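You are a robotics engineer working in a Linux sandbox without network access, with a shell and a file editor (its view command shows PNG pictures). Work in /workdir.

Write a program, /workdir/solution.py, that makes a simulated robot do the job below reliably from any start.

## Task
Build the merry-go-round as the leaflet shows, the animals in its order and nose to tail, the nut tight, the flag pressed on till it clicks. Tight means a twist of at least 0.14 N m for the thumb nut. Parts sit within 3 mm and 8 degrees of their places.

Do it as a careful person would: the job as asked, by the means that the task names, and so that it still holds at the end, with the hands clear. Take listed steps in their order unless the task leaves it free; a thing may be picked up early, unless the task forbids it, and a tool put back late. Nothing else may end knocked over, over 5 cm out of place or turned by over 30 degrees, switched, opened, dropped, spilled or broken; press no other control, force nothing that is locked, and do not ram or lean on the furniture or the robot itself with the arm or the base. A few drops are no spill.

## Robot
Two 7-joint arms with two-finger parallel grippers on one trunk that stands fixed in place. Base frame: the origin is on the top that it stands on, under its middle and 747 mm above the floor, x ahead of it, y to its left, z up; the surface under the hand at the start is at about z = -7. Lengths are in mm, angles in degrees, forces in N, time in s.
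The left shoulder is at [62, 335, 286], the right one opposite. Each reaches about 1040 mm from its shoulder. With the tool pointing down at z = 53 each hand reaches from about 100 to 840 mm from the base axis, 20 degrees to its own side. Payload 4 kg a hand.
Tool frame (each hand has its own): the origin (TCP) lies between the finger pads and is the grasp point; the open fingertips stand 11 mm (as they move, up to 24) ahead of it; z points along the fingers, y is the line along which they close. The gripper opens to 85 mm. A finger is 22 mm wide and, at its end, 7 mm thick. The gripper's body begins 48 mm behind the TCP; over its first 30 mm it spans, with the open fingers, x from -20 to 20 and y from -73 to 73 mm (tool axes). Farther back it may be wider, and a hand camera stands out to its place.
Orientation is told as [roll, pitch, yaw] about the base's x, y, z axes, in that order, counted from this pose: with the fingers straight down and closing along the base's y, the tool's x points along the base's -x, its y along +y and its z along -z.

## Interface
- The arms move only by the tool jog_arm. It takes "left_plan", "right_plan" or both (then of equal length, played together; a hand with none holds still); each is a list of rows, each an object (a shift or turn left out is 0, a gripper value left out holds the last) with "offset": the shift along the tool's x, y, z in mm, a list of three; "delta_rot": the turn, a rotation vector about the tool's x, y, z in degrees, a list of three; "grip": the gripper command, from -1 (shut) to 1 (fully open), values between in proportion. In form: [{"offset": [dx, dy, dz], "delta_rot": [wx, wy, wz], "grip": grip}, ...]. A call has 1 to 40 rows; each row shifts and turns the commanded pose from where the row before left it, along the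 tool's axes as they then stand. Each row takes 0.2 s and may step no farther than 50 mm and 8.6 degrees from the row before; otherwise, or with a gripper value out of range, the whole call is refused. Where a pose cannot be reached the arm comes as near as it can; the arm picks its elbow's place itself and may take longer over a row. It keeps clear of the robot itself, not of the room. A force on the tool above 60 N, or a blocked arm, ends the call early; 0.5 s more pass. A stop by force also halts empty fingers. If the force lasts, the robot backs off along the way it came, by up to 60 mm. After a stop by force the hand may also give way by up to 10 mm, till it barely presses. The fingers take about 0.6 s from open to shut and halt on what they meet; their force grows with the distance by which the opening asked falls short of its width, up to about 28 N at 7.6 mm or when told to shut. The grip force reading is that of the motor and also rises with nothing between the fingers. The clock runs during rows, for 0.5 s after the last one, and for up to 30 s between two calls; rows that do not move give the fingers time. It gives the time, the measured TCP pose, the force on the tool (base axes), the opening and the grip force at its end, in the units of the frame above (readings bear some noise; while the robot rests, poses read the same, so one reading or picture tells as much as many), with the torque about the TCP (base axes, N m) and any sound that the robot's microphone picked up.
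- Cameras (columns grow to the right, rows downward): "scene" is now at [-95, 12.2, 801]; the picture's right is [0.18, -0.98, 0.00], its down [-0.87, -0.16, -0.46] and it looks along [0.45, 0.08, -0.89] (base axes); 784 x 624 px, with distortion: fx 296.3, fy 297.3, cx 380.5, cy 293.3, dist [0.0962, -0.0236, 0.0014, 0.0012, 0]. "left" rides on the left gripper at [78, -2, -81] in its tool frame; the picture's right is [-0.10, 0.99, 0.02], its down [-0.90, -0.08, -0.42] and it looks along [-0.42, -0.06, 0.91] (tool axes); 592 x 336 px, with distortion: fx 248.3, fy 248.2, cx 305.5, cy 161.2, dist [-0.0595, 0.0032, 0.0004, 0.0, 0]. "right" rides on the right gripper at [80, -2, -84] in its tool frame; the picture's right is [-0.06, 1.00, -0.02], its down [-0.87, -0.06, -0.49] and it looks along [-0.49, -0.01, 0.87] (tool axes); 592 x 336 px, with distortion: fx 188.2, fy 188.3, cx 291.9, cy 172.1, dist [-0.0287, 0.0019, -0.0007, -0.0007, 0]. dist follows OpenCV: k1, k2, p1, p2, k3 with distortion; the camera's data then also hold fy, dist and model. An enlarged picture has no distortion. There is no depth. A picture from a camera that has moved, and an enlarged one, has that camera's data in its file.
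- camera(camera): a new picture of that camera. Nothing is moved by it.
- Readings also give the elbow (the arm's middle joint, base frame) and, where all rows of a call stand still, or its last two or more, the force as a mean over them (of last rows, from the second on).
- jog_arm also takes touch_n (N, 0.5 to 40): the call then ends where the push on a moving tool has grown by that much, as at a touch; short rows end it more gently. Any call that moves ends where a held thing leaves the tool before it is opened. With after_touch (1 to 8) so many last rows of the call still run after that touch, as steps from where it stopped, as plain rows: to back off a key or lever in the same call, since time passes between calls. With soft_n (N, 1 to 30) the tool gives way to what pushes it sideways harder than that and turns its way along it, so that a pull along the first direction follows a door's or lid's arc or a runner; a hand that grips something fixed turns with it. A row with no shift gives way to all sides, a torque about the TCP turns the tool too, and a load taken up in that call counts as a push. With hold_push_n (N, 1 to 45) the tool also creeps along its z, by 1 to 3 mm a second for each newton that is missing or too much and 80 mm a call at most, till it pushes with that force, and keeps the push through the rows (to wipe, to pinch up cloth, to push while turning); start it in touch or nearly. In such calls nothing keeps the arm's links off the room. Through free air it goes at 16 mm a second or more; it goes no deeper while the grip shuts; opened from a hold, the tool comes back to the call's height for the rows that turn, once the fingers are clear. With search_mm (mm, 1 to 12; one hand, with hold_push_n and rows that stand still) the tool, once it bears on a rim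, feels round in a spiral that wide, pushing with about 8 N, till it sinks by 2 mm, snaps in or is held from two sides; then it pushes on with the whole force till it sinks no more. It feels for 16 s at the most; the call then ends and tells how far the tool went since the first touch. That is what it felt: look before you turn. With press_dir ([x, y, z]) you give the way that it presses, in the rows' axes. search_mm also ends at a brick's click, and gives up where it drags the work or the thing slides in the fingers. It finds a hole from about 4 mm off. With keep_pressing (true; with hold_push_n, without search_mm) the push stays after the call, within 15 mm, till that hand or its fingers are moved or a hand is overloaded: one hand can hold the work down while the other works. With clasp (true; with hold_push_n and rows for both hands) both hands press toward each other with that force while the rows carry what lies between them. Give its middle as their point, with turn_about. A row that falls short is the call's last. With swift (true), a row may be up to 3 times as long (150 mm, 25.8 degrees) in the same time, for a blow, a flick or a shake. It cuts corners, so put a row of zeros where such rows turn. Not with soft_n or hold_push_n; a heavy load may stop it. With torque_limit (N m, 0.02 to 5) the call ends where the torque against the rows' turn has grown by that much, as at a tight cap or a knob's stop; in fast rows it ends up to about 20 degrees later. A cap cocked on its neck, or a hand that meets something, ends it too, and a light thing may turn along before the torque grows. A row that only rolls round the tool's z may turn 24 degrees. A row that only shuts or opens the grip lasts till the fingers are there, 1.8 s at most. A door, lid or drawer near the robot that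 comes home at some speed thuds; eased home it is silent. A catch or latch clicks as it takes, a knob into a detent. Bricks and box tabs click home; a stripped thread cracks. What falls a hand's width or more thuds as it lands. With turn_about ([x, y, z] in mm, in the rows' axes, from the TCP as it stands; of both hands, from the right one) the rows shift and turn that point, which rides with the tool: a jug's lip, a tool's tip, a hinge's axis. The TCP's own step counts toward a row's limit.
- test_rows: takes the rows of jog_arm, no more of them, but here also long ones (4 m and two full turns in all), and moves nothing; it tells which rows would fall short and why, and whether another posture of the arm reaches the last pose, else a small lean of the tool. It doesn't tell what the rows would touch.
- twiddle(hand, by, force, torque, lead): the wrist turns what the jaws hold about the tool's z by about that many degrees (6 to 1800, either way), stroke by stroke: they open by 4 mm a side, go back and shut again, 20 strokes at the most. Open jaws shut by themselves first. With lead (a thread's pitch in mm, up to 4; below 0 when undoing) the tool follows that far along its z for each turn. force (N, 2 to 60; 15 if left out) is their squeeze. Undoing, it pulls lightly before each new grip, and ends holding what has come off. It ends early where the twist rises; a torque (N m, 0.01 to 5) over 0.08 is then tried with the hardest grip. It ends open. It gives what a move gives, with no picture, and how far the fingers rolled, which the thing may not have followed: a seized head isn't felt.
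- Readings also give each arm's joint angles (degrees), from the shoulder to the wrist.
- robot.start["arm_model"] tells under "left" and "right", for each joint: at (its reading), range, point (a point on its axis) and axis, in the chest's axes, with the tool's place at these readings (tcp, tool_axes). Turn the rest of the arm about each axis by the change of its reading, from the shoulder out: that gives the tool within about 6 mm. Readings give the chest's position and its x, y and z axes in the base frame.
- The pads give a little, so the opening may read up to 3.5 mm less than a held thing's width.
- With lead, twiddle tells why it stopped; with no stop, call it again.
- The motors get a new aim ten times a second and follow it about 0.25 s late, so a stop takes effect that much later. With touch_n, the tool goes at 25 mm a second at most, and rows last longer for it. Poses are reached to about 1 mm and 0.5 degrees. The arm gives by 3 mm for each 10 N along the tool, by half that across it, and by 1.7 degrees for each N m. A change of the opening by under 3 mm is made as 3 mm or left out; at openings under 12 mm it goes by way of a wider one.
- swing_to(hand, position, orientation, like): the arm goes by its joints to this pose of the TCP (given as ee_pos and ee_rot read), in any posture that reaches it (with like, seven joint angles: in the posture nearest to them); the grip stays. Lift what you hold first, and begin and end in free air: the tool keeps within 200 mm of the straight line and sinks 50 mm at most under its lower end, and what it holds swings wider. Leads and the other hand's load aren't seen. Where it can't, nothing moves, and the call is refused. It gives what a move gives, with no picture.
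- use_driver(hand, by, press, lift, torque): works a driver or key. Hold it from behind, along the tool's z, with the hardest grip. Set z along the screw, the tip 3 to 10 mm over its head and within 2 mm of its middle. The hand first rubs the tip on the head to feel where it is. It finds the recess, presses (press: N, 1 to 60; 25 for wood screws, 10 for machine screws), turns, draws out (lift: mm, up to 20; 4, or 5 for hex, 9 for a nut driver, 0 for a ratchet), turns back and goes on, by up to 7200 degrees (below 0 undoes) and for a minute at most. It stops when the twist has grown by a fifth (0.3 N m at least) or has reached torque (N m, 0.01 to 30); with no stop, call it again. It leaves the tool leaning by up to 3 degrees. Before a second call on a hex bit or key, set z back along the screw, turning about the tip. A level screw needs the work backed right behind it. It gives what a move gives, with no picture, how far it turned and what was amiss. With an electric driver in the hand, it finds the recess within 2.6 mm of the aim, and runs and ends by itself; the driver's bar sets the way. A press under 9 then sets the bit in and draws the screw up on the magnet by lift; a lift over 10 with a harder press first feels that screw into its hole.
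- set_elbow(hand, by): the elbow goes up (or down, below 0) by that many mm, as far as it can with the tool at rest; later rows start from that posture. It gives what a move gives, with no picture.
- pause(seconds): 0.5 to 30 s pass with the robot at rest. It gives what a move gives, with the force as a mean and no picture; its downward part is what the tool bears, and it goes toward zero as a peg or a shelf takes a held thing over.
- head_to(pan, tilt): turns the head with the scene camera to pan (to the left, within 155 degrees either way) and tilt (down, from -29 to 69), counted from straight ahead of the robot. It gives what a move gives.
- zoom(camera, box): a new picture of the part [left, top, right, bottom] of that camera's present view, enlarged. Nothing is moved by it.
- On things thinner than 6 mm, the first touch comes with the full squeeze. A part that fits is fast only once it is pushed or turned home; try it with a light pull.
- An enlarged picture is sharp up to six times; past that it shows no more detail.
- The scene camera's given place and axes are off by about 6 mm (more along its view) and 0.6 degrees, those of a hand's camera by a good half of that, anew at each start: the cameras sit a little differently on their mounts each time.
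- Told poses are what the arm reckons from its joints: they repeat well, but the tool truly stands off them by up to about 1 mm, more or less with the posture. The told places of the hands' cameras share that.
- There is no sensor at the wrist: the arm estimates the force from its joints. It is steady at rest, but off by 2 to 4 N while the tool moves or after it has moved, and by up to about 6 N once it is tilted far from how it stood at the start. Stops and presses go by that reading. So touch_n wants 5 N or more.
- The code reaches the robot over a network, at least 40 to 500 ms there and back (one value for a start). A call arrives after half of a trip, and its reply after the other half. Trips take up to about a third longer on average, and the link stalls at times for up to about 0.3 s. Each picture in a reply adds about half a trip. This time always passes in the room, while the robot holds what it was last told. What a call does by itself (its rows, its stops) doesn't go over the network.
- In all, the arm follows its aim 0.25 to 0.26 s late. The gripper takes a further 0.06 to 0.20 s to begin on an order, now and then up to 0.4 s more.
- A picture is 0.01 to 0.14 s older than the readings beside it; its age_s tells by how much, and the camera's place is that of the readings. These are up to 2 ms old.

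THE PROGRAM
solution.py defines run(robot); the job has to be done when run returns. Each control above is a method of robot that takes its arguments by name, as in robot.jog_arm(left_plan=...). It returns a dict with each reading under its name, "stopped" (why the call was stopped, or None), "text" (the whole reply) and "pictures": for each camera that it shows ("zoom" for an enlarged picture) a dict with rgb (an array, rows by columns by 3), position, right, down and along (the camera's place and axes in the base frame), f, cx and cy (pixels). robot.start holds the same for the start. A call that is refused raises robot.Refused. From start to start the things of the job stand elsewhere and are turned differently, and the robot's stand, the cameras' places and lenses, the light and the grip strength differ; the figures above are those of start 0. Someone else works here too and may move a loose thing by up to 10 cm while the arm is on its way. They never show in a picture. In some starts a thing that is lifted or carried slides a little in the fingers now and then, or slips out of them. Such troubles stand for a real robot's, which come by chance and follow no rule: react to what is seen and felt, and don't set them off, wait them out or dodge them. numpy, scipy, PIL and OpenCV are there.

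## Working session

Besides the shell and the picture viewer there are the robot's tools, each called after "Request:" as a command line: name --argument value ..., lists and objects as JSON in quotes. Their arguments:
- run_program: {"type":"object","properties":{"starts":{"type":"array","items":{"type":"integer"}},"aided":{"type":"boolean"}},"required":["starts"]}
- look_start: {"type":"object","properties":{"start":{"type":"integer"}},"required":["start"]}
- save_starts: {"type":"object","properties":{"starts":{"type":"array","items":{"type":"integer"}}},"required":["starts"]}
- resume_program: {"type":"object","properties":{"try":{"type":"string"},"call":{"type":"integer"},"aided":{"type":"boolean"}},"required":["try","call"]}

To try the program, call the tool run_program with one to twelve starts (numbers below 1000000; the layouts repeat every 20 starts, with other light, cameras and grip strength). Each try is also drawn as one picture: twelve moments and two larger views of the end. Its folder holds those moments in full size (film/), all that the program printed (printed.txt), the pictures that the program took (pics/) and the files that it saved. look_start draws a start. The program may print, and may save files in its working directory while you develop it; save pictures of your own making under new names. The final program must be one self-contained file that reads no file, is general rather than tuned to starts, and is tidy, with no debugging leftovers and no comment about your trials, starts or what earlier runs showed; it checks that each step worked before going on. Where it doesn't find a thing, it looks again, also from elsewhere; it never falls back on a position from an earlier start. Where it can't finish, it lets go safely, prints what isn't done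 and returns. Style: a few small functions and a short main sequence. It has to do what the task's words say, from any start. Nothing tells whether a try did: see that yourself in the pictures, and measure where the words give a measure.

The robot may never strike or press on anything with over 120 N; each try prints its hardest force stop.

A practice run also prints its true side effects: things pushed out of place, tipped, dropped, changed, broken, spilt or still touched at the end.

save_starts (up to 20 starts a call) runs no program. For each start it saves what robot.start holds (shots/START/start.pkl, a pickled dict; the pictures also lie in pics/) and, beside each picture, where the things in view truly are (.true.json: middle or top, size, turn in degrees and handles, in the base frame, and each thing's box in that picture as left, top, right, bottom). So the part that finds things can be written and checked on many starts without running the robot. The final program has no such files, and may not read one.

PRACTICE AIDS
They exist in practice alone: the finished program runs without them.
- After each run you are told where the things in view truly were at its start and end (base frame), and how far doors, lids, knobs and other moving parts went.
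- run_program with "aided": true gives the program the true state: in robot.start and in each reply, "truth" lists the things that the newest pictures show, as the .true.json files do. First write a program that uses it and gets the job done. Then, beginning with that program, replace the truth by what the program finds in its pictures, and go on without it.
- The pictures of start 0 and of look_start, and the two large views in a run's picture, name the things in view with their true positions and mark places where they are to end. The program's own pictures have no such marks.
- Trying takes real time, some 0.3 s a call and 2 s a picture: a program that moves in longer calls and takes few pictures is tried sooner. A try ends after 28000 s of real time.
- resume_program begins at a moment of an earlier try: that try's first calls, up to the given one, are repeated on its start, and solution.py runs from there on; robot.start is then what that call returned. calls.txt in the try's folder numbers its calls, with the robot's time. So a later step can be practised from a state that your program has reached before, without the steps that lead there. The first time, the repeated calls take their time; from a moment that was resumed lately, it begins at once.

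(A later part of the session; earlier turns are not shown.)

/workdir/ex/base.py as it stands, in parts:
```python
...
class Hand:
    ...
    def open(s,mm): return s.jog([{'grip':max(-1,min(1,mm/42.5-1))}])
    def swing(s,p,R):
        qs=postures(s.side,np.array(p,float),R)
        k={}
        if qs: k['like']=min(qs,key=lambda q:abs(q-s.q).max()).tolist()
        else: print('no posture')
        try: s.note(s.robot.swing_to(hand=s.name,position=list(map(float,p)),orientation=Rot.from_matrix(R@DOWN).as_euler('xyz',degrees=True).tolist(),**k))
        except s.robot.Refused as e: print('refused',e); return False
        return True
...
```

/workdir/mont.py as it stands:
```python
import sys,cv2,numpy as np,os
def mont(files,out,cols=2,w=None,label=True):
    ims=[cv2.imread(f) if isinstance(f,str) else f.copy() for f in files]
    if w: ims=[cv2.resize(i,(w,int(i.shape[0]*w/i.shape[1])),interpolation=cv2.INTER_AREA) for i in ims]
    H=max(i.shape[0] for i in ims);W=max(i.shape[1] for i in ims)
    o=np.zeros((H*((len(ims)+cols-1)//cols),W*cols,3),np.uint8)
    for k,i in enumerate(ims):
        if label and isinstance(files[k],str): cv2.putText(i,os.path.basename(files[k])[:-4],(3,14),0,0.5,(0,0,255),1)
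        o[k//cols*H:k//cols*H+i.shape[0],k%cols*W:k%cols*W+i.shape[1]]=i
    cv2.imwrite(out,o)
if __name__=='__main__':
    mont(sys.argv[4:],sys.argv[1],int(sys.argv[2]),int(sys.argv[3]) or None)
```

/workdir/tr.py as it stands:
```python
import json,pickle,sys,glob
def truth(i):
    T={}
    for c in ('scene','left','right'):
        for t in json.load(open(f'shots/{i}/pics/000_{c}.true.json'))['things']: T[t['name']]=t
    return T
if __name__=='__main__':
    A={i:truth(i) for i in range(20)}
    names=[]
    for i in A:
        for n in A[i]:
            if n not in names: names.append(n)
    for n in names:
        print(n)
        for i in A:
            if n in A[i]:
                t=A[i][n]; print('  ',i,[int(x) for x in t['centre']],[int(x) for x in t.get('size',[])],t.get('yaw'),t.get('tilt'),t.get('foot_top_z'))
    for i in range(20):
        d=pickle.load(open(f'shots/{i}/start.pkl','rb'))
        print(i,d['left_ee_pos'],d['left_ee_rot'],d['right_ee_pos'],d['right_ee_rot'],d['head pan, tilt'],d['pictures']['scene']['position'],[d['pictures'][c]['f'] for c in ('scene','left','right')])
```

Request:
run_program --starts '[10]' --aided true

```text
start 10: the program ran to its end; ended at 225 s after 85 calls; force stops 0; side effects: none; picture: runs/004_start10/film.png
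truly, at the start (base frame, mm): merry-go-round base middle [266.0, -11.0, 77.0], turned -76.0 degrees; round deck middle [261.0, 181.0, 18.0], turned -75.0 degrees; cone roof middle [233.0, 393.0, 20.0], turned 57.0 degrees; wooden horse middle [375.0, -233.0, 32.0], turned 8.0 degrees; wooden elephant middle [363.0, -163.0, 29.0], turned -170.0 degrees; wooden parrot middle [395.0, -372.0, 31.0], turned -175.0 degrees; wooden fish middle [385.0, -302.0, 31.0], turned 8.0 degrees; brass collar middle [243.0, -333.0, 1.0], turned 113.0 degrees; wooden column middle [286.0, -251.0, 32.0], turned 99.0 degrees; thumb nut middle [283.0, -382.0, 17.0], turned -27.0 degrees; wooden flag middle [188.0, -222.0, 8.0], turned 29.0 degrees; leaflet middle [554.0, -13.0, 129.0], turned -87.0 degrees; printed napkin middle [589.0, -418.0, 29.0], its own corners [[625.0, -393.0, 4.0], [608.0, -490.0, 10.0], [508.0, -371.0, 41.0], [581.0, -334.0, -4.0]], 18% lying open; plywood rack middle [340.0, -273.0, 3.0], turned -82.0 degrees; yellow t-shirt middle [547.0, 389.0, 32.0], its own corners (two of the hem, then the upper outer ends) [[626.0, 397.0, 2.0], [554.0, 386.0, 1.0], [494.0, 486.0, 1.0], [604.0, 315.0, 1.0]], the middle of its top edge [462.0, 409.0, 5.0], 20% lying open; plastic tub middle [549.0, 399.0, 40.0], turned -88.0 degrees
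truly, at the end (base frame, mm): merry-go-round base middle [266.0, -11.0, 77.0], turned -76.0 degrees; round deck middle [261.0, 181.0, 18.0], turned -75.0 degrees; cone roof middle [233.0, 393.0, 20.0], turned 57.0 degrees; wooden horse middle [375.0, -233.0, 32.0], turned 8.0 degrees; wooden elephant middle [363.0, -163.0, 29.0], turned -170.0 degrees; wooden parrot middle [395.0, -372.0, 31.0], turned -175.0 degrees; wooden fish middle [385.0, -302.0, 31.0], turned 8.0 degrees; brass collar middle [243.0, -333.0, 1.0], turned 113.0 degrees; wooden column middle [286.0, -251.0, 32.0], turned 99.0 degrees; thumb nut middle [283.0, -382.0, 17.0], turned -27.0 degrees; wooden flag middle [188.0, -222.0, 8.0], turned 29.0 degrees; leaflet middle [554.0, -13.0, 129.0], turned -87.0 degrees; plywood board middle [304.0, 272.0, 0.0], turned -89.0 degrees; plywood rack middle [340.0, -273.0, 3.0], turned -82.0 degrees; yellow t-shirt middle [547.0, 389.0, 32.0], its own corners (two of the hem, then the upper outer ends) [[626.0, 397.0, 2.0], [554.0, 386.0, 1.0], [494.0, 486.0, 1.0], [604.0, 315.0, 1.0]], the middle of its top edge [462.0, 409.0, 5.0], 20% lying open; plastic tub middle [549.0, 399.0, 40.0], turned -88.0 degrees
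 1 119   6  37  51] ['time_s: 107.0']
parrot [ 394.7 -362.    96.1] [  0.1  -4.8 -90.2] F [ 0.3  0.2 -1.7] w 85.1 q [ -1  24   0 124   9  32  84] ['time_s: 109.8']
fish [ 384.3 -291.7   95.8] [  0.   -5.  -90.2] F [-0.2 -0.2 -1.2] w 85.1 q [ 11  23   0 125   9  33  71] ['time_s: 111.6']
flag [ 187.  -222.    97.7] [-14.9   0.  -89.8] F [-0.8  0.  -2.6] w 85.1 q [ 26  16  -2 142 -11  35  72] ['time_s: 115.5']
flag [ 188.1 -222.3   97.6] [  -0.2  -14.8 -179.8] F [ 0.1  0.8 -1.6] w 85.1 q [ 27  16   0 142 -12  35 -16] ['time_s: 121.1']
flag [ 188.  -222.1   97.7] [15.  -0.4 90. ] F [ 0.8  1.  -1.2] w 85.1 q [  28   16    1  142  -13   35 -105] ['time_s: 126.7']
nut [ 283.4 -382.   106.6] [ -0.1   0.2 -90.2] F [-1.2  0.  -0.8] w 85.1 q [-17  12  -4 141   1  27 102] ['time_s: 138.4']
nut [ 283.3 -382.1  106.4] [  0.   -0.1 179.9] F [ 0.2  0.8 -0.9] w 85.1 q [-12  12   1 141  -1  27  14] ['time_s: 144.0']
nut [ 283.1 -381.9  106.8] [-0.2 -0.1 90.3] F [-1.2  0.2 -1.2] w 85.1 q [-14  12   0 141   0  26 -76] ['time_s: 149.7']
tip [265.5 -11.1 202. ] [ -0.1 -10.    0.1] F [ 0.   1.5 -0.4] w 85.1 q [  61   14   -4  113 -167  -50  -73] ['time_s: 160.8']
tip [265.7 -11.5 201.6] [   0.1  -10.  -119.8] F [-1.   1.3 -1.9] w 85.1 q [56 23 -2 99  2 68  2] ['time_s: 171.2']
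tip [265.7 -11.2 201.9] [  0. -10. 120.] F [-0.6  1.4 -0.5] w 85.1 q [  50   14    2  112  -13   51 -101] ['time_s: 177.8']
obs [ 330.1 -100.1  260.5] [ -0.2 -60.   90.2] F [-1.8  3.5  1.8] w 85.1 q [ -7  16   1 134 -68  68 -31] ['time_s: 182.7']
L [330.4 119.6 260.1] [-0.1  0.1  0.2] F [-0.1 -1.   1.1] w 85.1 q [ 33   8  -5 107   1  65 142] ['time_s: 199.2']
w [330.4 119.7 260.1] [-0.1  0.1  0.2] F [-0.2 -1.   1.1] w 85.1 q [ 33   8  -5 107   1  65 142] ['time_s: 200.1']
w [330.4 119.7 260.1] [-0.1  0.1  0.2] F [-0.1 -1.   1.1] w 30.0 q [ 33   8  -5 107   1  65 142] ['time_s: 202.2']
w [330.4 119.7 260.1] [-0.1  0.1  0.2] F [-0.1 -0.9  1.1] w 10.1 q [ 33   8  -5 107   1  65 142] ['time_s: 203.8']
L [330.  119.8 259.8] [  0.    0.1 -90. ] F [ 1.  -0.2 -0.2] w 10.1 q [  40    8    3  107    0   65 -127] ['time_s: 218.8']
w [330.  119.8 259.7] [  0.    0.1 -90. ] F [ 1.1 -0.3 -0.2] w 85.1 q [  40    8    3  107    0   65 -127] ['time_s: 220.3']
w [330.  119.8 259.7] [  0.    0.1 -90. ] F [ 1.1 -0.3 -0.2] w 29.7 q [  40    8    3  107    0   65 -127] ['time_s: 222.3']
w [330.  119.8 259.6] [  0.    0.1 -90. ] F [ 1.1 -0.3 -0.2] w 9.2 q [  40    8    3  107    0   65 -127] ['time_s: 224.2']
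169.1252372264862
```

```bash
cd /workdir; cat > sh.py <<'E'
import sys,pickle,cv2,numpy as np,glob
from mont import mont
run=glob.glob(f'runs/{int(sys.argv[1]):03d}_*')[0]
L=pickle.load(open(run+'/log.pkl','rb'))
cols=int(sys.argv[2]); tags=sys.argv[3:]
ims=[]
for k,p in enumerate(L):
    if p['tag'] in tags or str(k) in tags:
        im=np.ascontiguousarray(p['rgb'][::-1,::-1,::-1]); cv2.putText(im,f"{k} {p['tag']}",(3,14),0,.5,(0,0,255),1); ims.append(im)
mont(ims,'v/a.png',cols)
E
python3 sh.py 4 3 horse elephant parrot fish tip flag nut; cp v/a.png v/b.png; python3 sh.py 4 3 grip fing base
```

```text
(no output)
```

View /workdir/v/b.png

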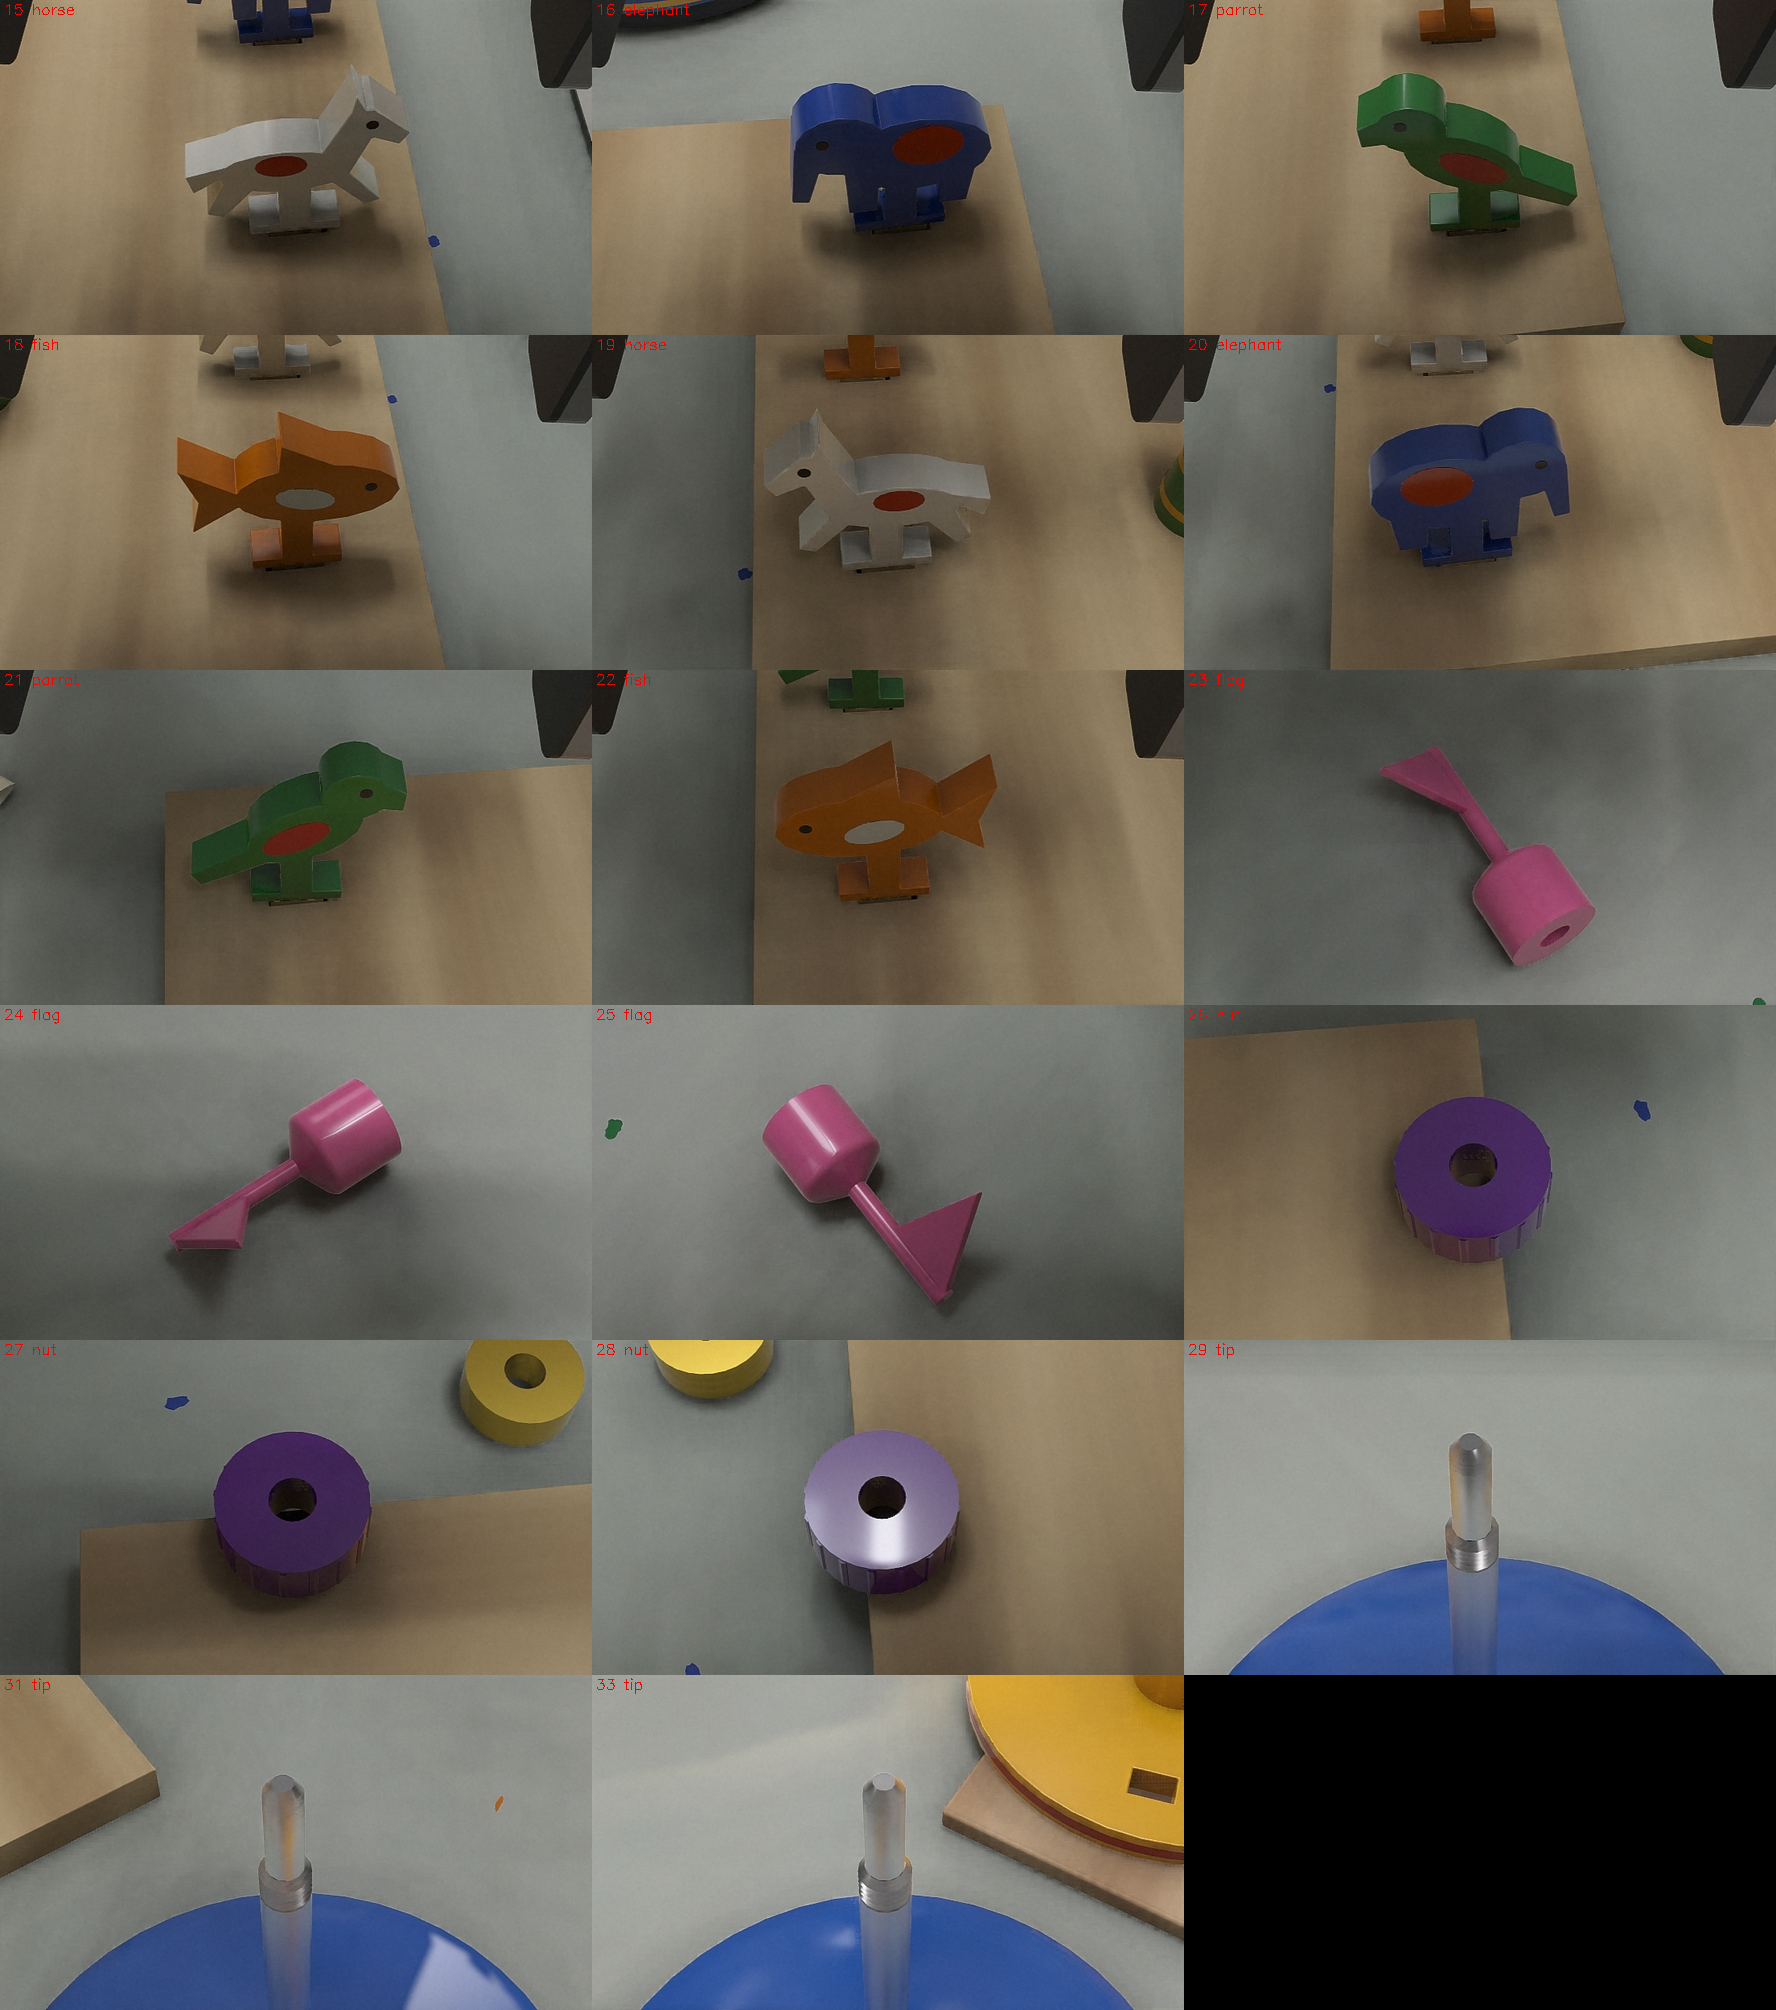

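View /workdir/v/a.png

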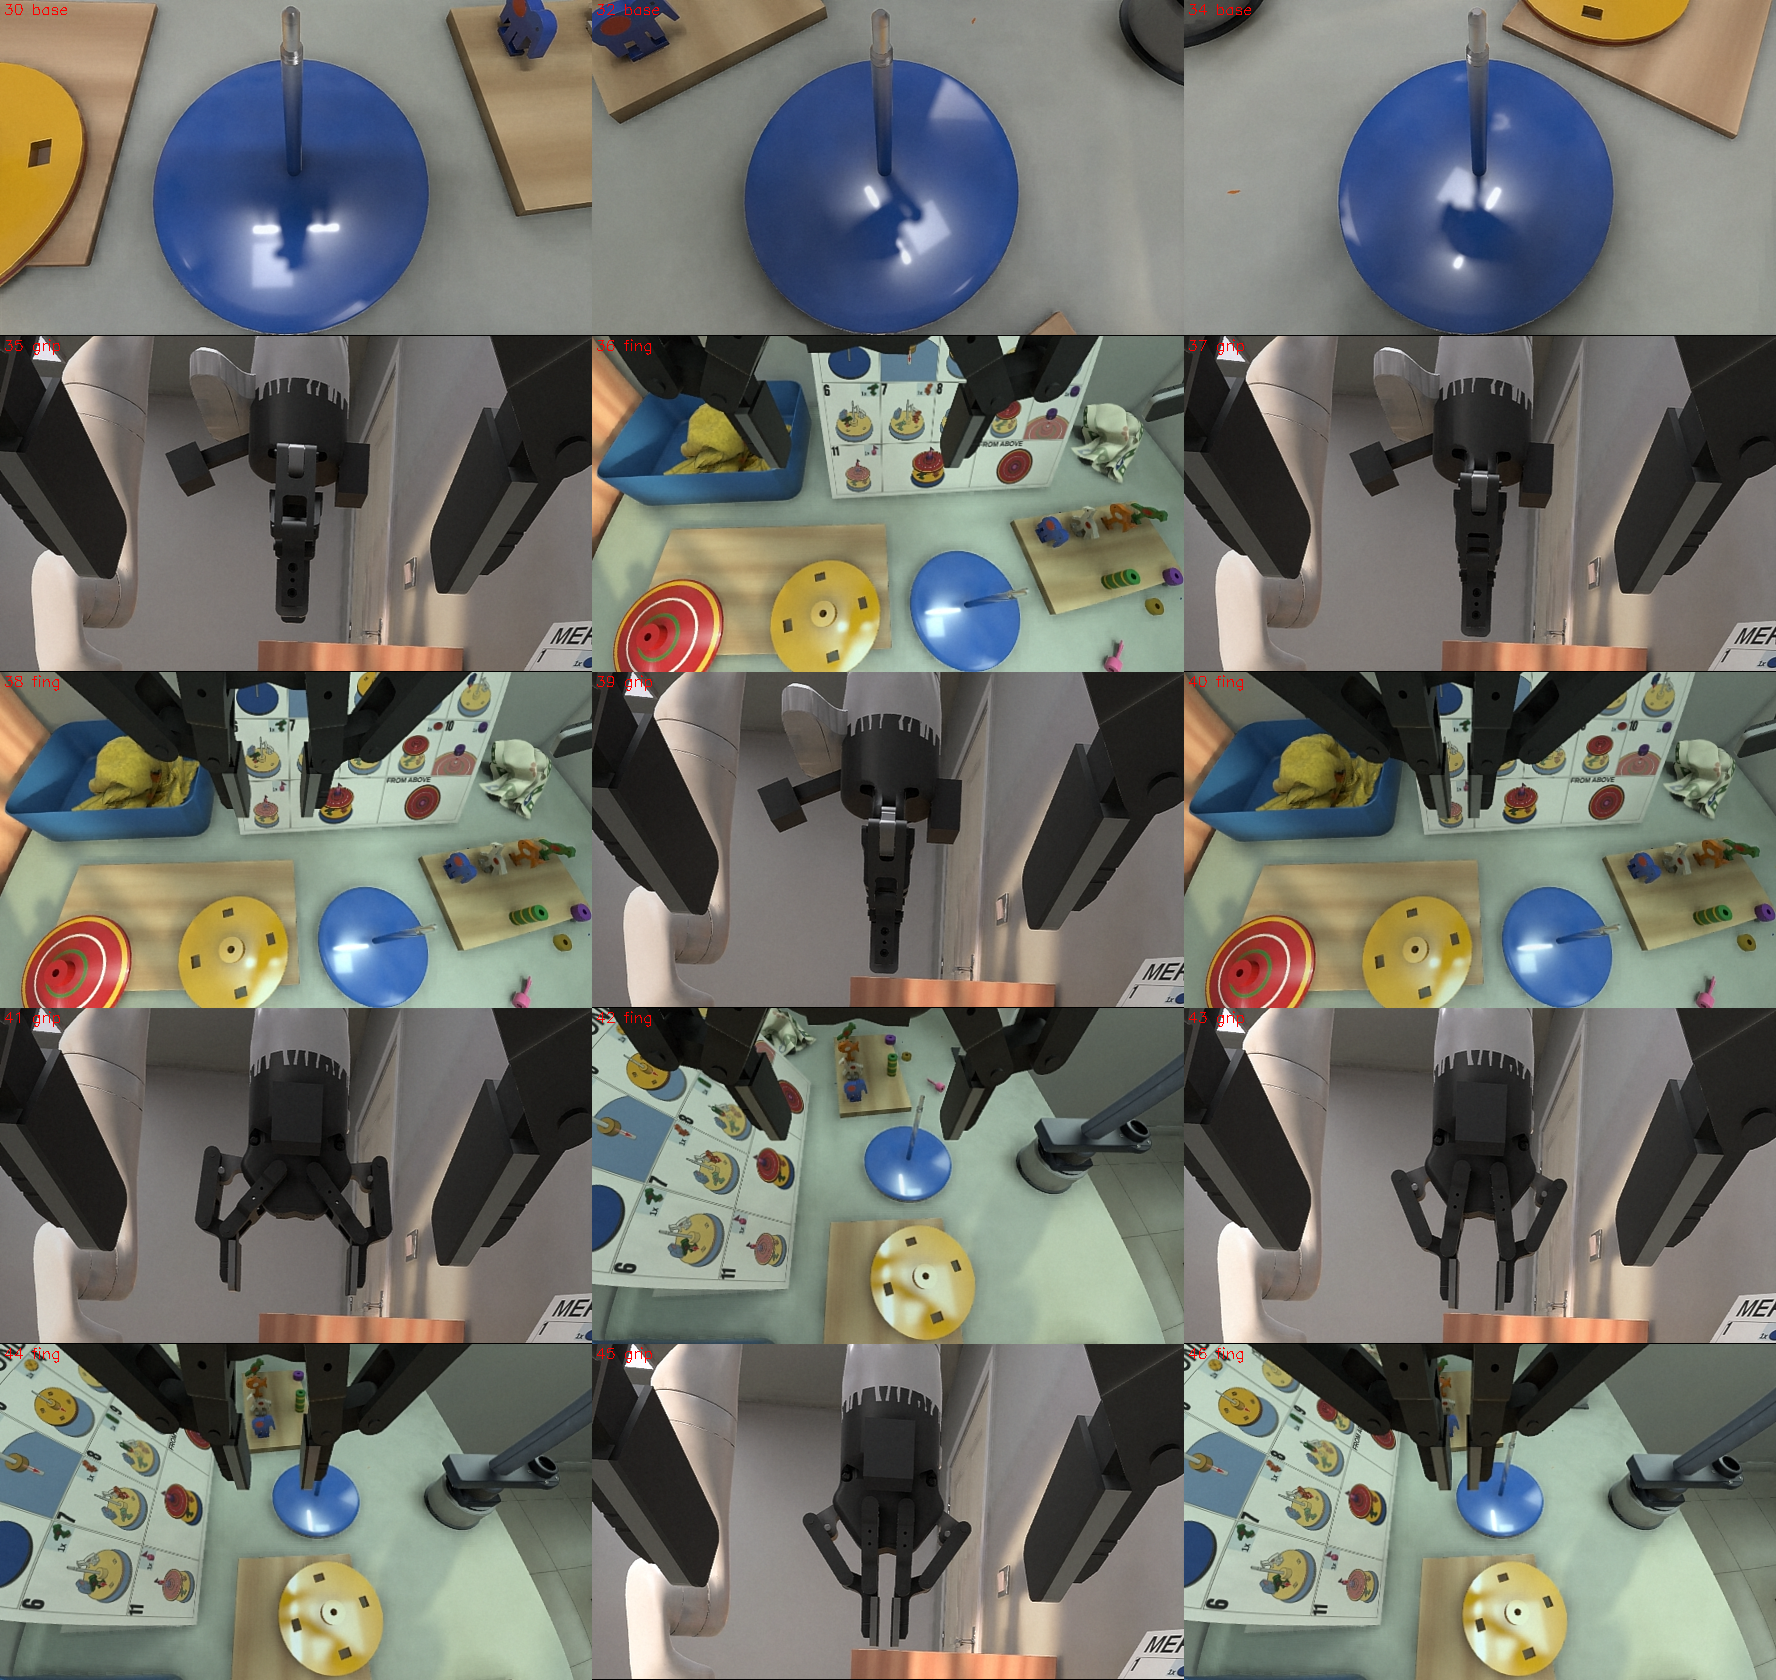

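```bash
cd /workdir; cat > cal0.py <<'E'
import pickle,cv2,numpy as np,glob,time
from scipy.spatial.transform import Rotation as Rot
from scipy.optimize import least_squares
np.set_printoptions(precision=2,suppress=True,linewidth=200)
def load(n): return pickle.load(open(glob.glob(f'runs/{n:03d}_*')[0]+'/log.pkl','rb'))
def K(p): return np.array([[p['f'],0,p['cx']],[0,p.get('fy',p['f']),p['cy']],[0,0,1]])
def D(p): return np.array(p.get('dist',np.zeros(5)),float)
def pose(p,x):
    A=np.array([p['right'],p['down'],p['along']]).T
    A=Rot.from_matrix(A).as_matrix()
    return p['position']+A@x[:3],A@Rot.from_rotvec(x[3:6],degrees=True).as_matrix()
def proj(p,x,P):
    c,A=pose(p,x); v=(np.reshape(P,(-1,3))-c)@A
    return cv2.projectPoints(v,np.zeros(3),np.zeros(3),K(p),D(p))[0].reshape(np.shape(P)[:-1]+(2,))
def rect(p,x,o,u,v,w,h,res):
    a,b=np.meshgrid(np.arange(-w,w,res),np.arange(h,-h,-res))
    uv=proj(p,x,np.array(o)+a[...,None]*u+b[...,None]*v).astype(np.float32)
    return cv2.remap(p['rgb'],uv[...,0],uv[...,1],cv2.INTER_CUBIC)[...,::-1].copy()
def grid(im,w,h,res,step=10,off=(0,0)):
    o=im.copy()
    for a in np.arange(-1000,1000,step):
        X=int(round((a-off[0]+w)/res));Y=int(round((h-a+off[1])/res))
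        if 0<=X<im.shape[1]: cv2.line(o,(X,0),(X,9999),(0,255,0)); cv2.putText(im,str(a),(X,10),0,.35,(0,255,255));cv2.putText(o,str(a),(X,10),0,.35,(0,255,255))
        if 0<=Y<im.shape[0]: cv2.line(o,(0,Y),(9999,Y),(0,255,0)); cv2.putText(im,str(a),(0,Y),0,.35,(0,255,255));cv2.putText(o,str(a),(0,Y),0,.35,(0,255,255))
    return cv2.addWeighted(im,.75,o,.25,0)
def sift(V,n=6,sh=0):
    s=cv2.SIFT_create(contrastThreshold=0.02,enable_precise_upscale=True); F=[]
    for p in V:
        g=cv2.cvtColor(p['rgb'],cv2.COLOR_RGB2GRAY); k,d=s.detectAndCompute(g,None)
        uv=np.array([a.pt for a in k])+sh; F.append((np.c_[cv2.undistortPoints(uv[:,None],K(p),D(p))[:,0],np.ones(len(uv))],d))
    M=[]
    for i in range(len(V)):
        for j in range(i):
            m=[a for a,b in cv2.BFMatcher().knnMatch(F[i][1],F[j][1],k=2) if a.distance<.75*b.distance]
            M.append([i,j,F[i][0][[a.queryIdx for a in m]],F[j][0][[a.trainIdx for a in m]]])
    def res(x):
        P=[pose(p,x) for p in V];o=[]
        for i,j,a,b in M:
            sc=[1,1,1+x[6]/100] if len(x)>6 else 1
            a=a*sc@P[i][1].T;b=b*sc@P[j][1].T;t=P[i][0]-P[j][0]
            na,nb=np.cross(t,a),np.cross(t,b)
            o.append((na*b).sum(1)/np.sqrt((na**2).sum(1)+(nb**2).sum(1))*200)
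        return o
    x=np.zeros(n)
    for th in (8,2,1):
        for m,r in zip(M,res(x)): k=abs(r)<th; m[2],m[3]=m[2][k],m[3][k]
        x=least_squares(lambda x:np.concatenate(res(x)),x,loss='cauchy',f_scale=th/4).x
    r=np.concatenate(res(x)); print(x,len(r),r.std().round(3),[len(m[2]) for m in M])
    return x
if __name__=='__main__':
    L=load(4); V=[p for p in L if p['tag']=='cal']
    sift(V);sift(V,7);sift(V,7,.5);sift(V[:5]);sift(V[3:]);sift(V[::2]);sift(V[1::2])
E
time python3 cal0.py; head -12 runs/004_start10/printed.txt; python3 sh.py 4 3 cal
```

```text
[-0.6   1.85  5.11 -0.15  0.27 -0.2 ] 398 0.315 [36, 6, 12, 49, 44, 17, 52, 18, 2, 14, 42, 29, 0, 36, 16, 1, 2, 2, 5, 2, 2, 0, 9, 1, 0, 0, 1, 0]
[-0.56  1.87  5.44 -0.13  0.26 -0.19 -0.15] 397 0.313 [35, 6, 12, 49, 44, 17, 52, 18, 2, 14, 42, 29, 0, 36, 16, 1, 2, 2, 5, 2, 2, 0, 9, 1, 0, 0, 1, 0]
[-0.7   1.38  4.51 -0.1   0.18 -0.17  0.16] 401 0.365 [36, 6, 12, 49, 44, 17, 52, 20, 2, 15, 42, 29, 0, 36, 16, 1, 1, 2, 5, 2, 3, 0, 9, 1, 0, 0, 1, 0]
[ -4.98  36.1  -66.31  -0.05   0.1   -0.12] 249 0.321 [36, 5, 12, 49, 44, 18, 51, 18, 2, 14]
[ 3.67 -0.25  6.64  0.43 -0.82 -0.32] 75 0.31 [13, 36, 16, 5, 0, 2, 1, 0, 2, 0]
[-1.29 -0.79  8.18 -0.28  0.58 -0.39] 66 0.323 [6, 52, 2, 1, 3, 2]
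[ 0.74  0.68  5.5  -0.52  0.1  -0.44] 120 0.333 [40, 30, 36, 9, 3, 2]
L [350.2 379.5 279.6] [ 0.1  0.1 -0.1] F [ 0.2 -1.2  1. ] w 85.1 q [  -6    0    4  112    0   68 -170] ['time_s: 16.4']
R [ 379.7 -149.6  250.2] [-0.1  0.   0. ] F [-1.2 -0.1 -0.4] w 85.1 q [ 26  12  -4 104   1  64 150] ['time_s: 32.0']
R [ 380.  -150.1  250. ] [  0.   -0.1 -90. ] F [0.2 1.1 0.1] w 85.1 q [ 32  12   3 104   0  64  61] ['time_s: 37.9']
R [ 379.8 -150.   250. ] [  -0.2   -0.1 -179.9] F [-0.7  1.7 -0.6] w 85.1 q [ 31  12   3 105  -1  64 -28] ['time_s: 43.9']
R [ 380.  -150.5  249.5] [ 0.  -0.2 90.2] F [-0.1  0.7 -0.1] w 85.1 q [  30   12    2  105    0   64 -118] ['time_s: 49.9']
R [ 340.5 -119.8  150.6] [ 0.   0.  -0.1] F [-0.4  1.  -0.1] w 85.1 q [ 33  18  -5 118   2  44 141] ['time_s: 64.4']
R [399.8 -99.8 199.5] [ -0.1 -29.8  20. ] F [-1.6  1.6  1. ] w 85.1 q [ 41   8  -1 131  39  18 122] ['time_s: 67.8']
zoom refused [0, 0, -310, -1246] -310 is not a number from 0 to 592
R [ 299.5 -200.1  180.4] [ -0.2 -30.2 119.9] F [-1.8  2.3 -0.9] w 85.1 q [ -2  16   0 124 150 -60 141] ['time_s: 74.7']
R [ 299.7 -199.6  160.4] [   0.2  -29.9 -120. ] F [ 2.5 -0.5 -2.1] w 85.1 q [ 38  28  -2 109  12  72  13] ['time_s: 83.8']
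62.92854642868042
horse [ 375.  -243.3   97.1] [ 0.  -4.9 89.9] F [-0.5  0.9 -0.2] w 85.1 q [ 12  22   2 127 -11  30 -91] ['time_s: 90.6']
real	0m5.445s
user	0m4.931s
sys	0m0.630s
```

View /workdir/v/a.png

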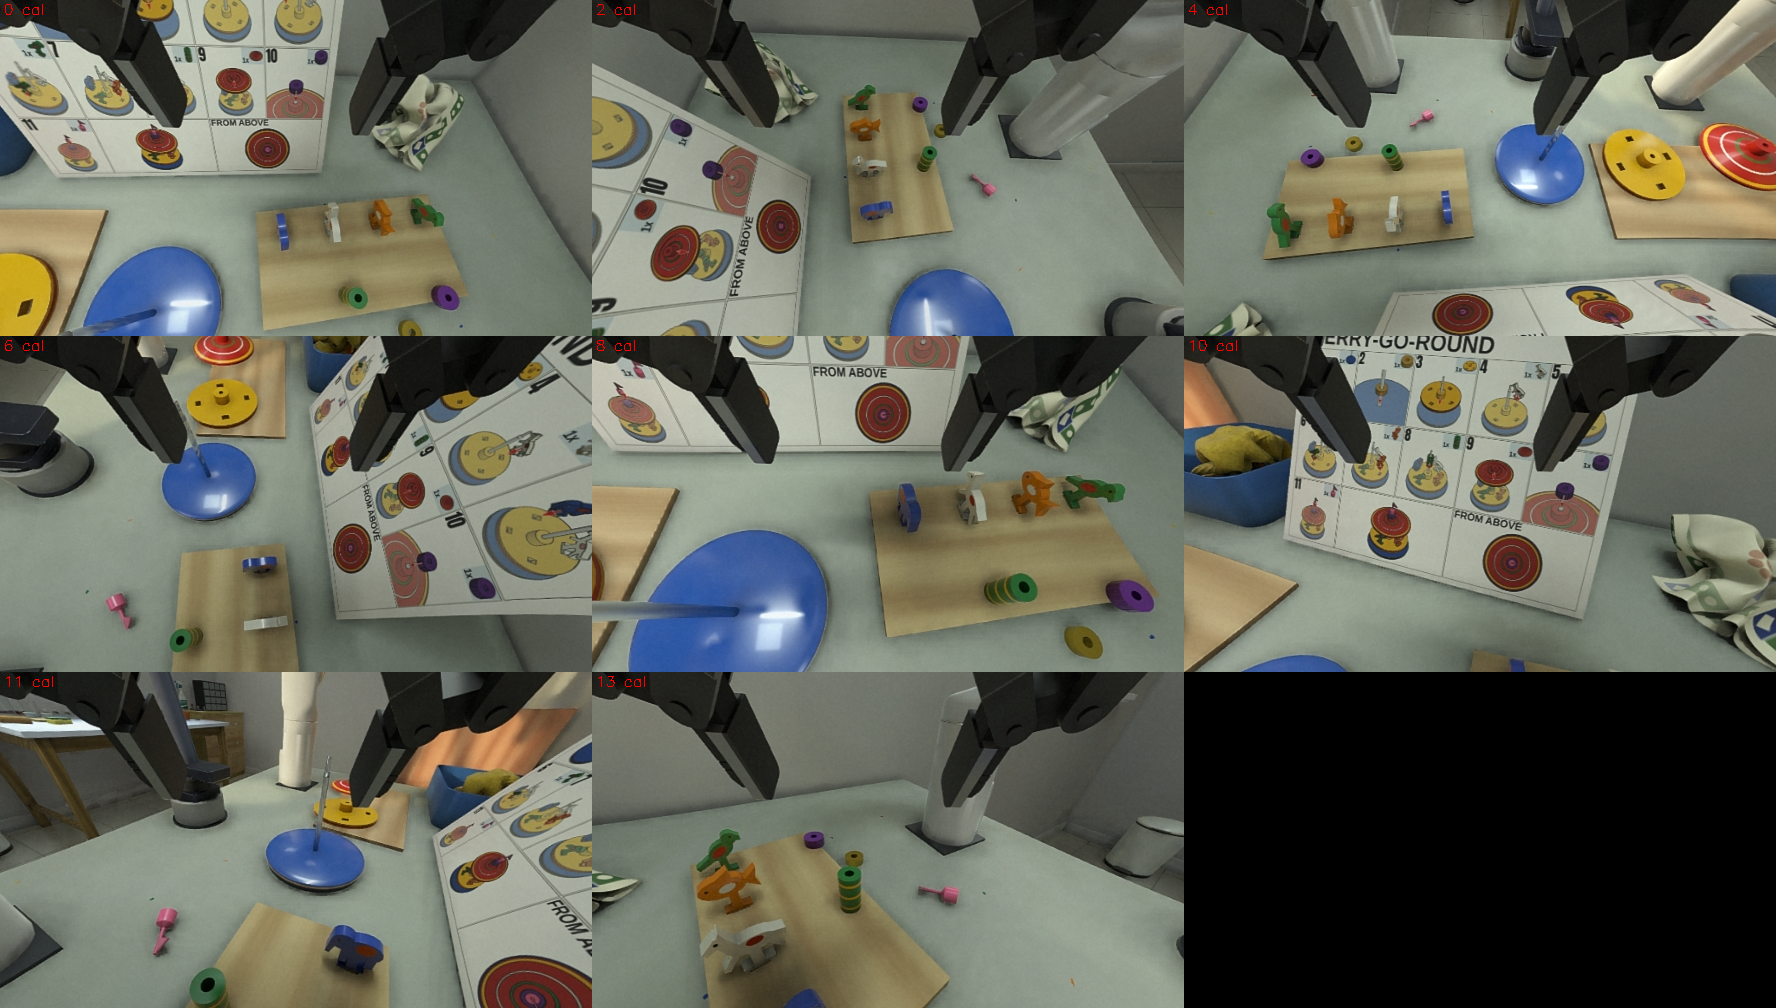

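```bash
cd /workdir; cat > cal1.py <<'E'
from cal0 import *
from mont import mont
def edges(p,uv,n,r):
    im=cv2.GaussianBlur(p['rgb'].astype(np.float32),(0,0),.8)
    s=np.arange(-r,r+.1,.5); q=(uv[:,None]+n[:,None]*s[:,None]).astype(np.float32)
    pr=cv2.remap(im,q[...,0],q[...,1],cv2.INTER_LINEAR,borderMode=cv2.BORDER_REPLICATE)
    g=np.linalg.norm(np.gradient(pr,axis=1),axis=2); k=np.clip((g*np.exp(-.5*(s/r)**2)).argmax(1),1,len(s)-2); i=np.arange(len(k))
    a,b,c=g[i,k-1],g[i,k],g[i,k+1]
    return uv+n*(s[k]+.25*np.clip((a-c)/(a-2*b+c-1e-6),-1,1))[:,None]
a=np.linspace(0,2*np.pi,60,endpoint=False); U=np.c_[np.cos(a),np.sin(a),0*a]; Tn=np.c_[-np.sin(a),np.cos(a),0*a]
def meas(p,x,c,rs,r):
    P=np.vstack([c+U*q for q in rs]);T=np.vstack([Tn for q in rs]); uv=proj(p,x,P);t=proj(p,x,P+T*.1)-uv;n=np.c_[t[:,1],-t[:,0]];n/=np.linalg.norm(n,axis=1)[:,None]
    return edges(p,uv,n,r),n
if __name__=='__main__':
    L=load(4); V=[p for p in L if p['tag'] in('col','nut')]
    x=np.r_[-0.6,1.85,5.11,-0.15,0.27,-0.2, 286,-251,54,11,4.5, 283,-382,23,14,4.3]
    def pts(x,p): y=x[6:11] if p['tag']=='col' else x[11:16]; return y[:3],y[3:]
    for r in (12,8,5,3,2):
        E=[meas(p,x,*pts(x,p),r) for p in V]
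        def res(x): return [((proj(p,x,np.vstack([pts(x,p)[0]+U*q for q in pts(x,p)[1]]))-e)*n).sum(1)*np.linalg.norm(p['position']-pts(x,p)[0])/p['f'] for p,(e,n) in zip(V,E)]
        x=least_squares(lambda x:np.concatenate(res(x)),x,loss='cauchy',f_scale=r/20).x
        print(x,np.array([np.median(abs(q)) for q in res(x)]))
    np.save('x4.npy',x[:6]); ims=[]
    for k,pl in ((35,'x'),(37,'x'),(41,'y'),(43,'y'),(45,'y')):
        p=L[k];o,R,w=p['other']
        if k==35: continue
        ims.append(grid(cv2.convertScaleAbs(rect(p,x,o-70*R[:,2],R[:,0] if pl=='x' else R[:,1],-R[:,2],110,110,.35),alpha=2),110,110,.35,10,(0,70)))
    mont(ims,'v/a.png',2)
E
python3 cal1.py
```

```text
[  -0.97    1.55    4.82   -0.16    0.27   -0.31  286.16 -250.65   54.54   11.08    4.49  283.38 -381.78   23.25   14.11    4.32] [0.1  0.08 0.25 0.34 0.1  0.08 0.05 0.03 0.06 0.03]
[  -0.93    1.39    4.95   -0.18    0.26   -0.31  286.11 -250.63   54.44   11.06    4.53  283.38 -381.79   22.99   14.11    4.34] [0.11 0.07 0.28 0.27 0.1  0.03 0.03 0.03 0.06 0.04]
[  -0.91    1.45    4.96   -0.16    0.26   -0.3   286.1  -250.63   54.45   11.05    4.53  283.38 -381.8    23.03   14.1     4.34] [0.1  0.04 0.33 0.25 0.1  0.02 0.02 0.04 0.06 0.03]
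[  -0.95    1.69    4.72   -0.14    0.27   -0.29  286.1  -250.69   54.6    11.06    4.54  283.38 -381.8    23.44   14.08    4.34] [0.06 0.02 0.23 0.38 0.07 0.03 0.02 0.03 0.06 0.03]
[  -0.98    1.75    4.65   -0.13    0.27   -0.28  286.09 -250.71   54.63   11.06    4.54  283.39 -381.8    23.54   14.08    4.34] [0.04 0.03 0.18 0.35 0.06 0.03 0.02 0.04 0.05 0.04]
```

View /workdir/v/a.png

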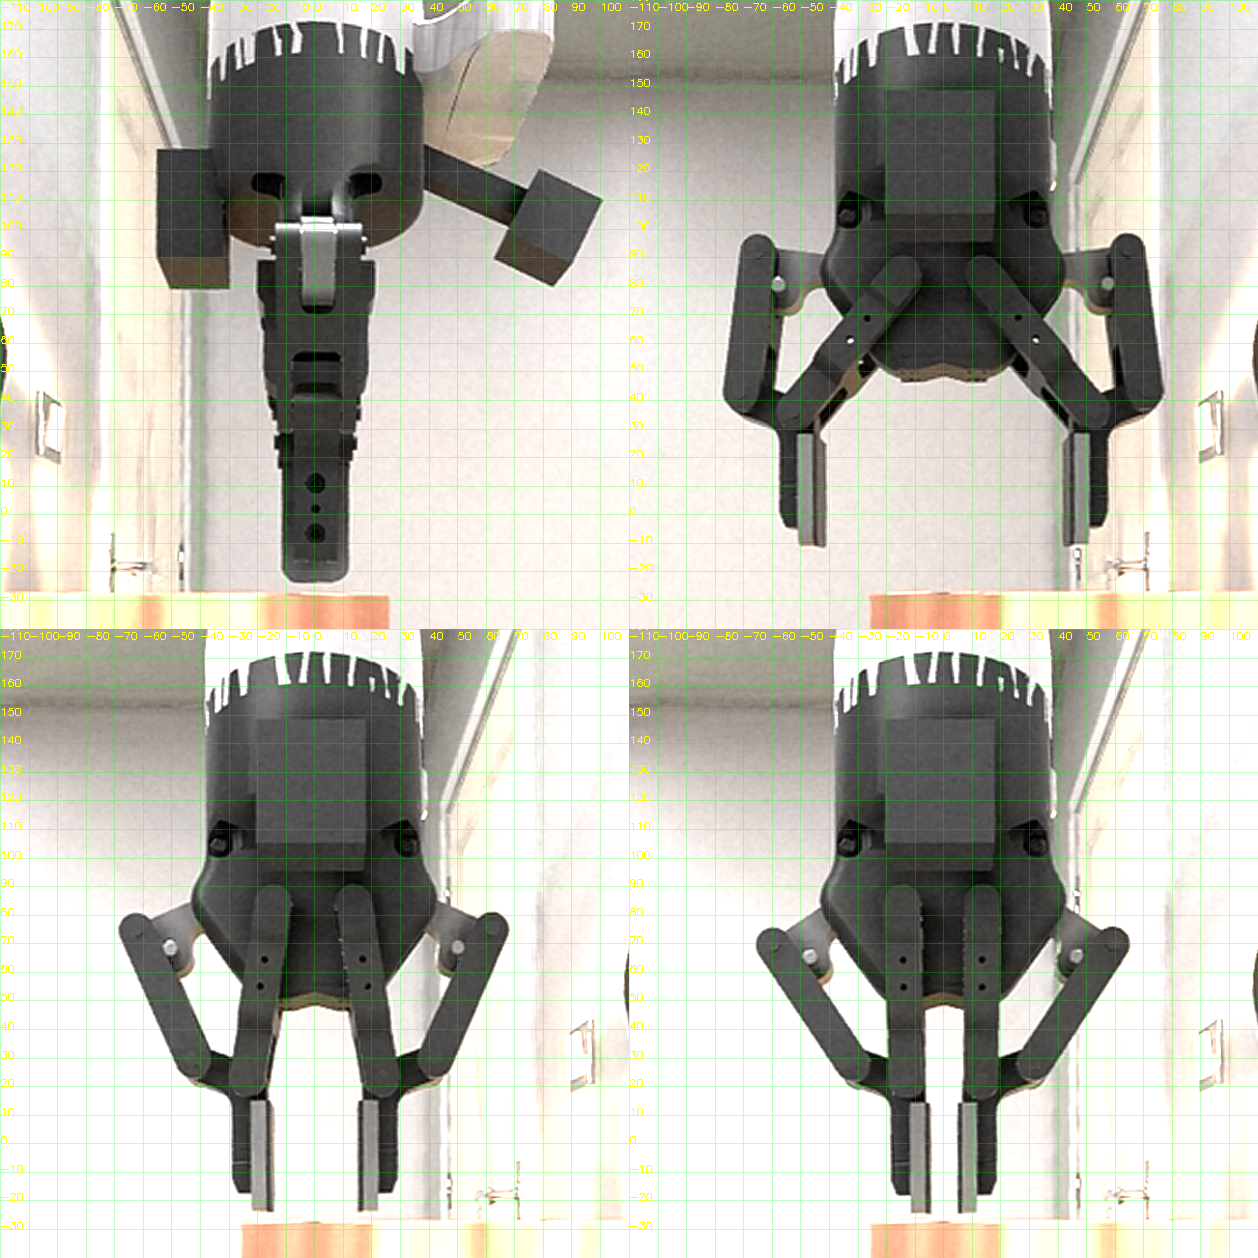

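```bash
cd /workdir; cat > t3.py <<'E'
from cal0 import *
from mont import mont
from tr import truth
L=load(4);x=np.load('x4.npy');T=truth(10);ims=[]
for k in range(15,19):
    p=L[k];t=T['wooden '+p['tag']];a=np.radians(t['yaw']);u=np.array([np.cos(a),np.sin(a),0]);n=np.array([-u[1],u[0],0]);o=np.array([*t['centre'][:2],10.])
    n*=np.sign(n@(p['position']-o))
    ims.append(grid(cv2.convertScaleAbs(rect(p,x,o+5*n+[0,0,25],u,np.array([0,0,1]),32,35,.16),alpha=1.5),32,35,.16,10,(0,25)))
p=L[33];o=np.array([266,-11,-4.]);n=p['position']-o;n[2]=0;n/=np.linalg.norm(n);u=np.array([-n[1],n[0],0])
ims.append(grid(rect(p,x,o+[0,0,145],u,np.array([0,0,1]),20,22,.1),20,22,.1,5,(0,145)))
p=L[25];ims.append(grid(rect(p,x,[188,-222,4],np.array([1,0,0]),np.array([0,1,0]),32,35,.16),32,35,.16,10))
mont(ims,'v/a.png',3)
E
python3 t3.py
```

```text
(no output)
```

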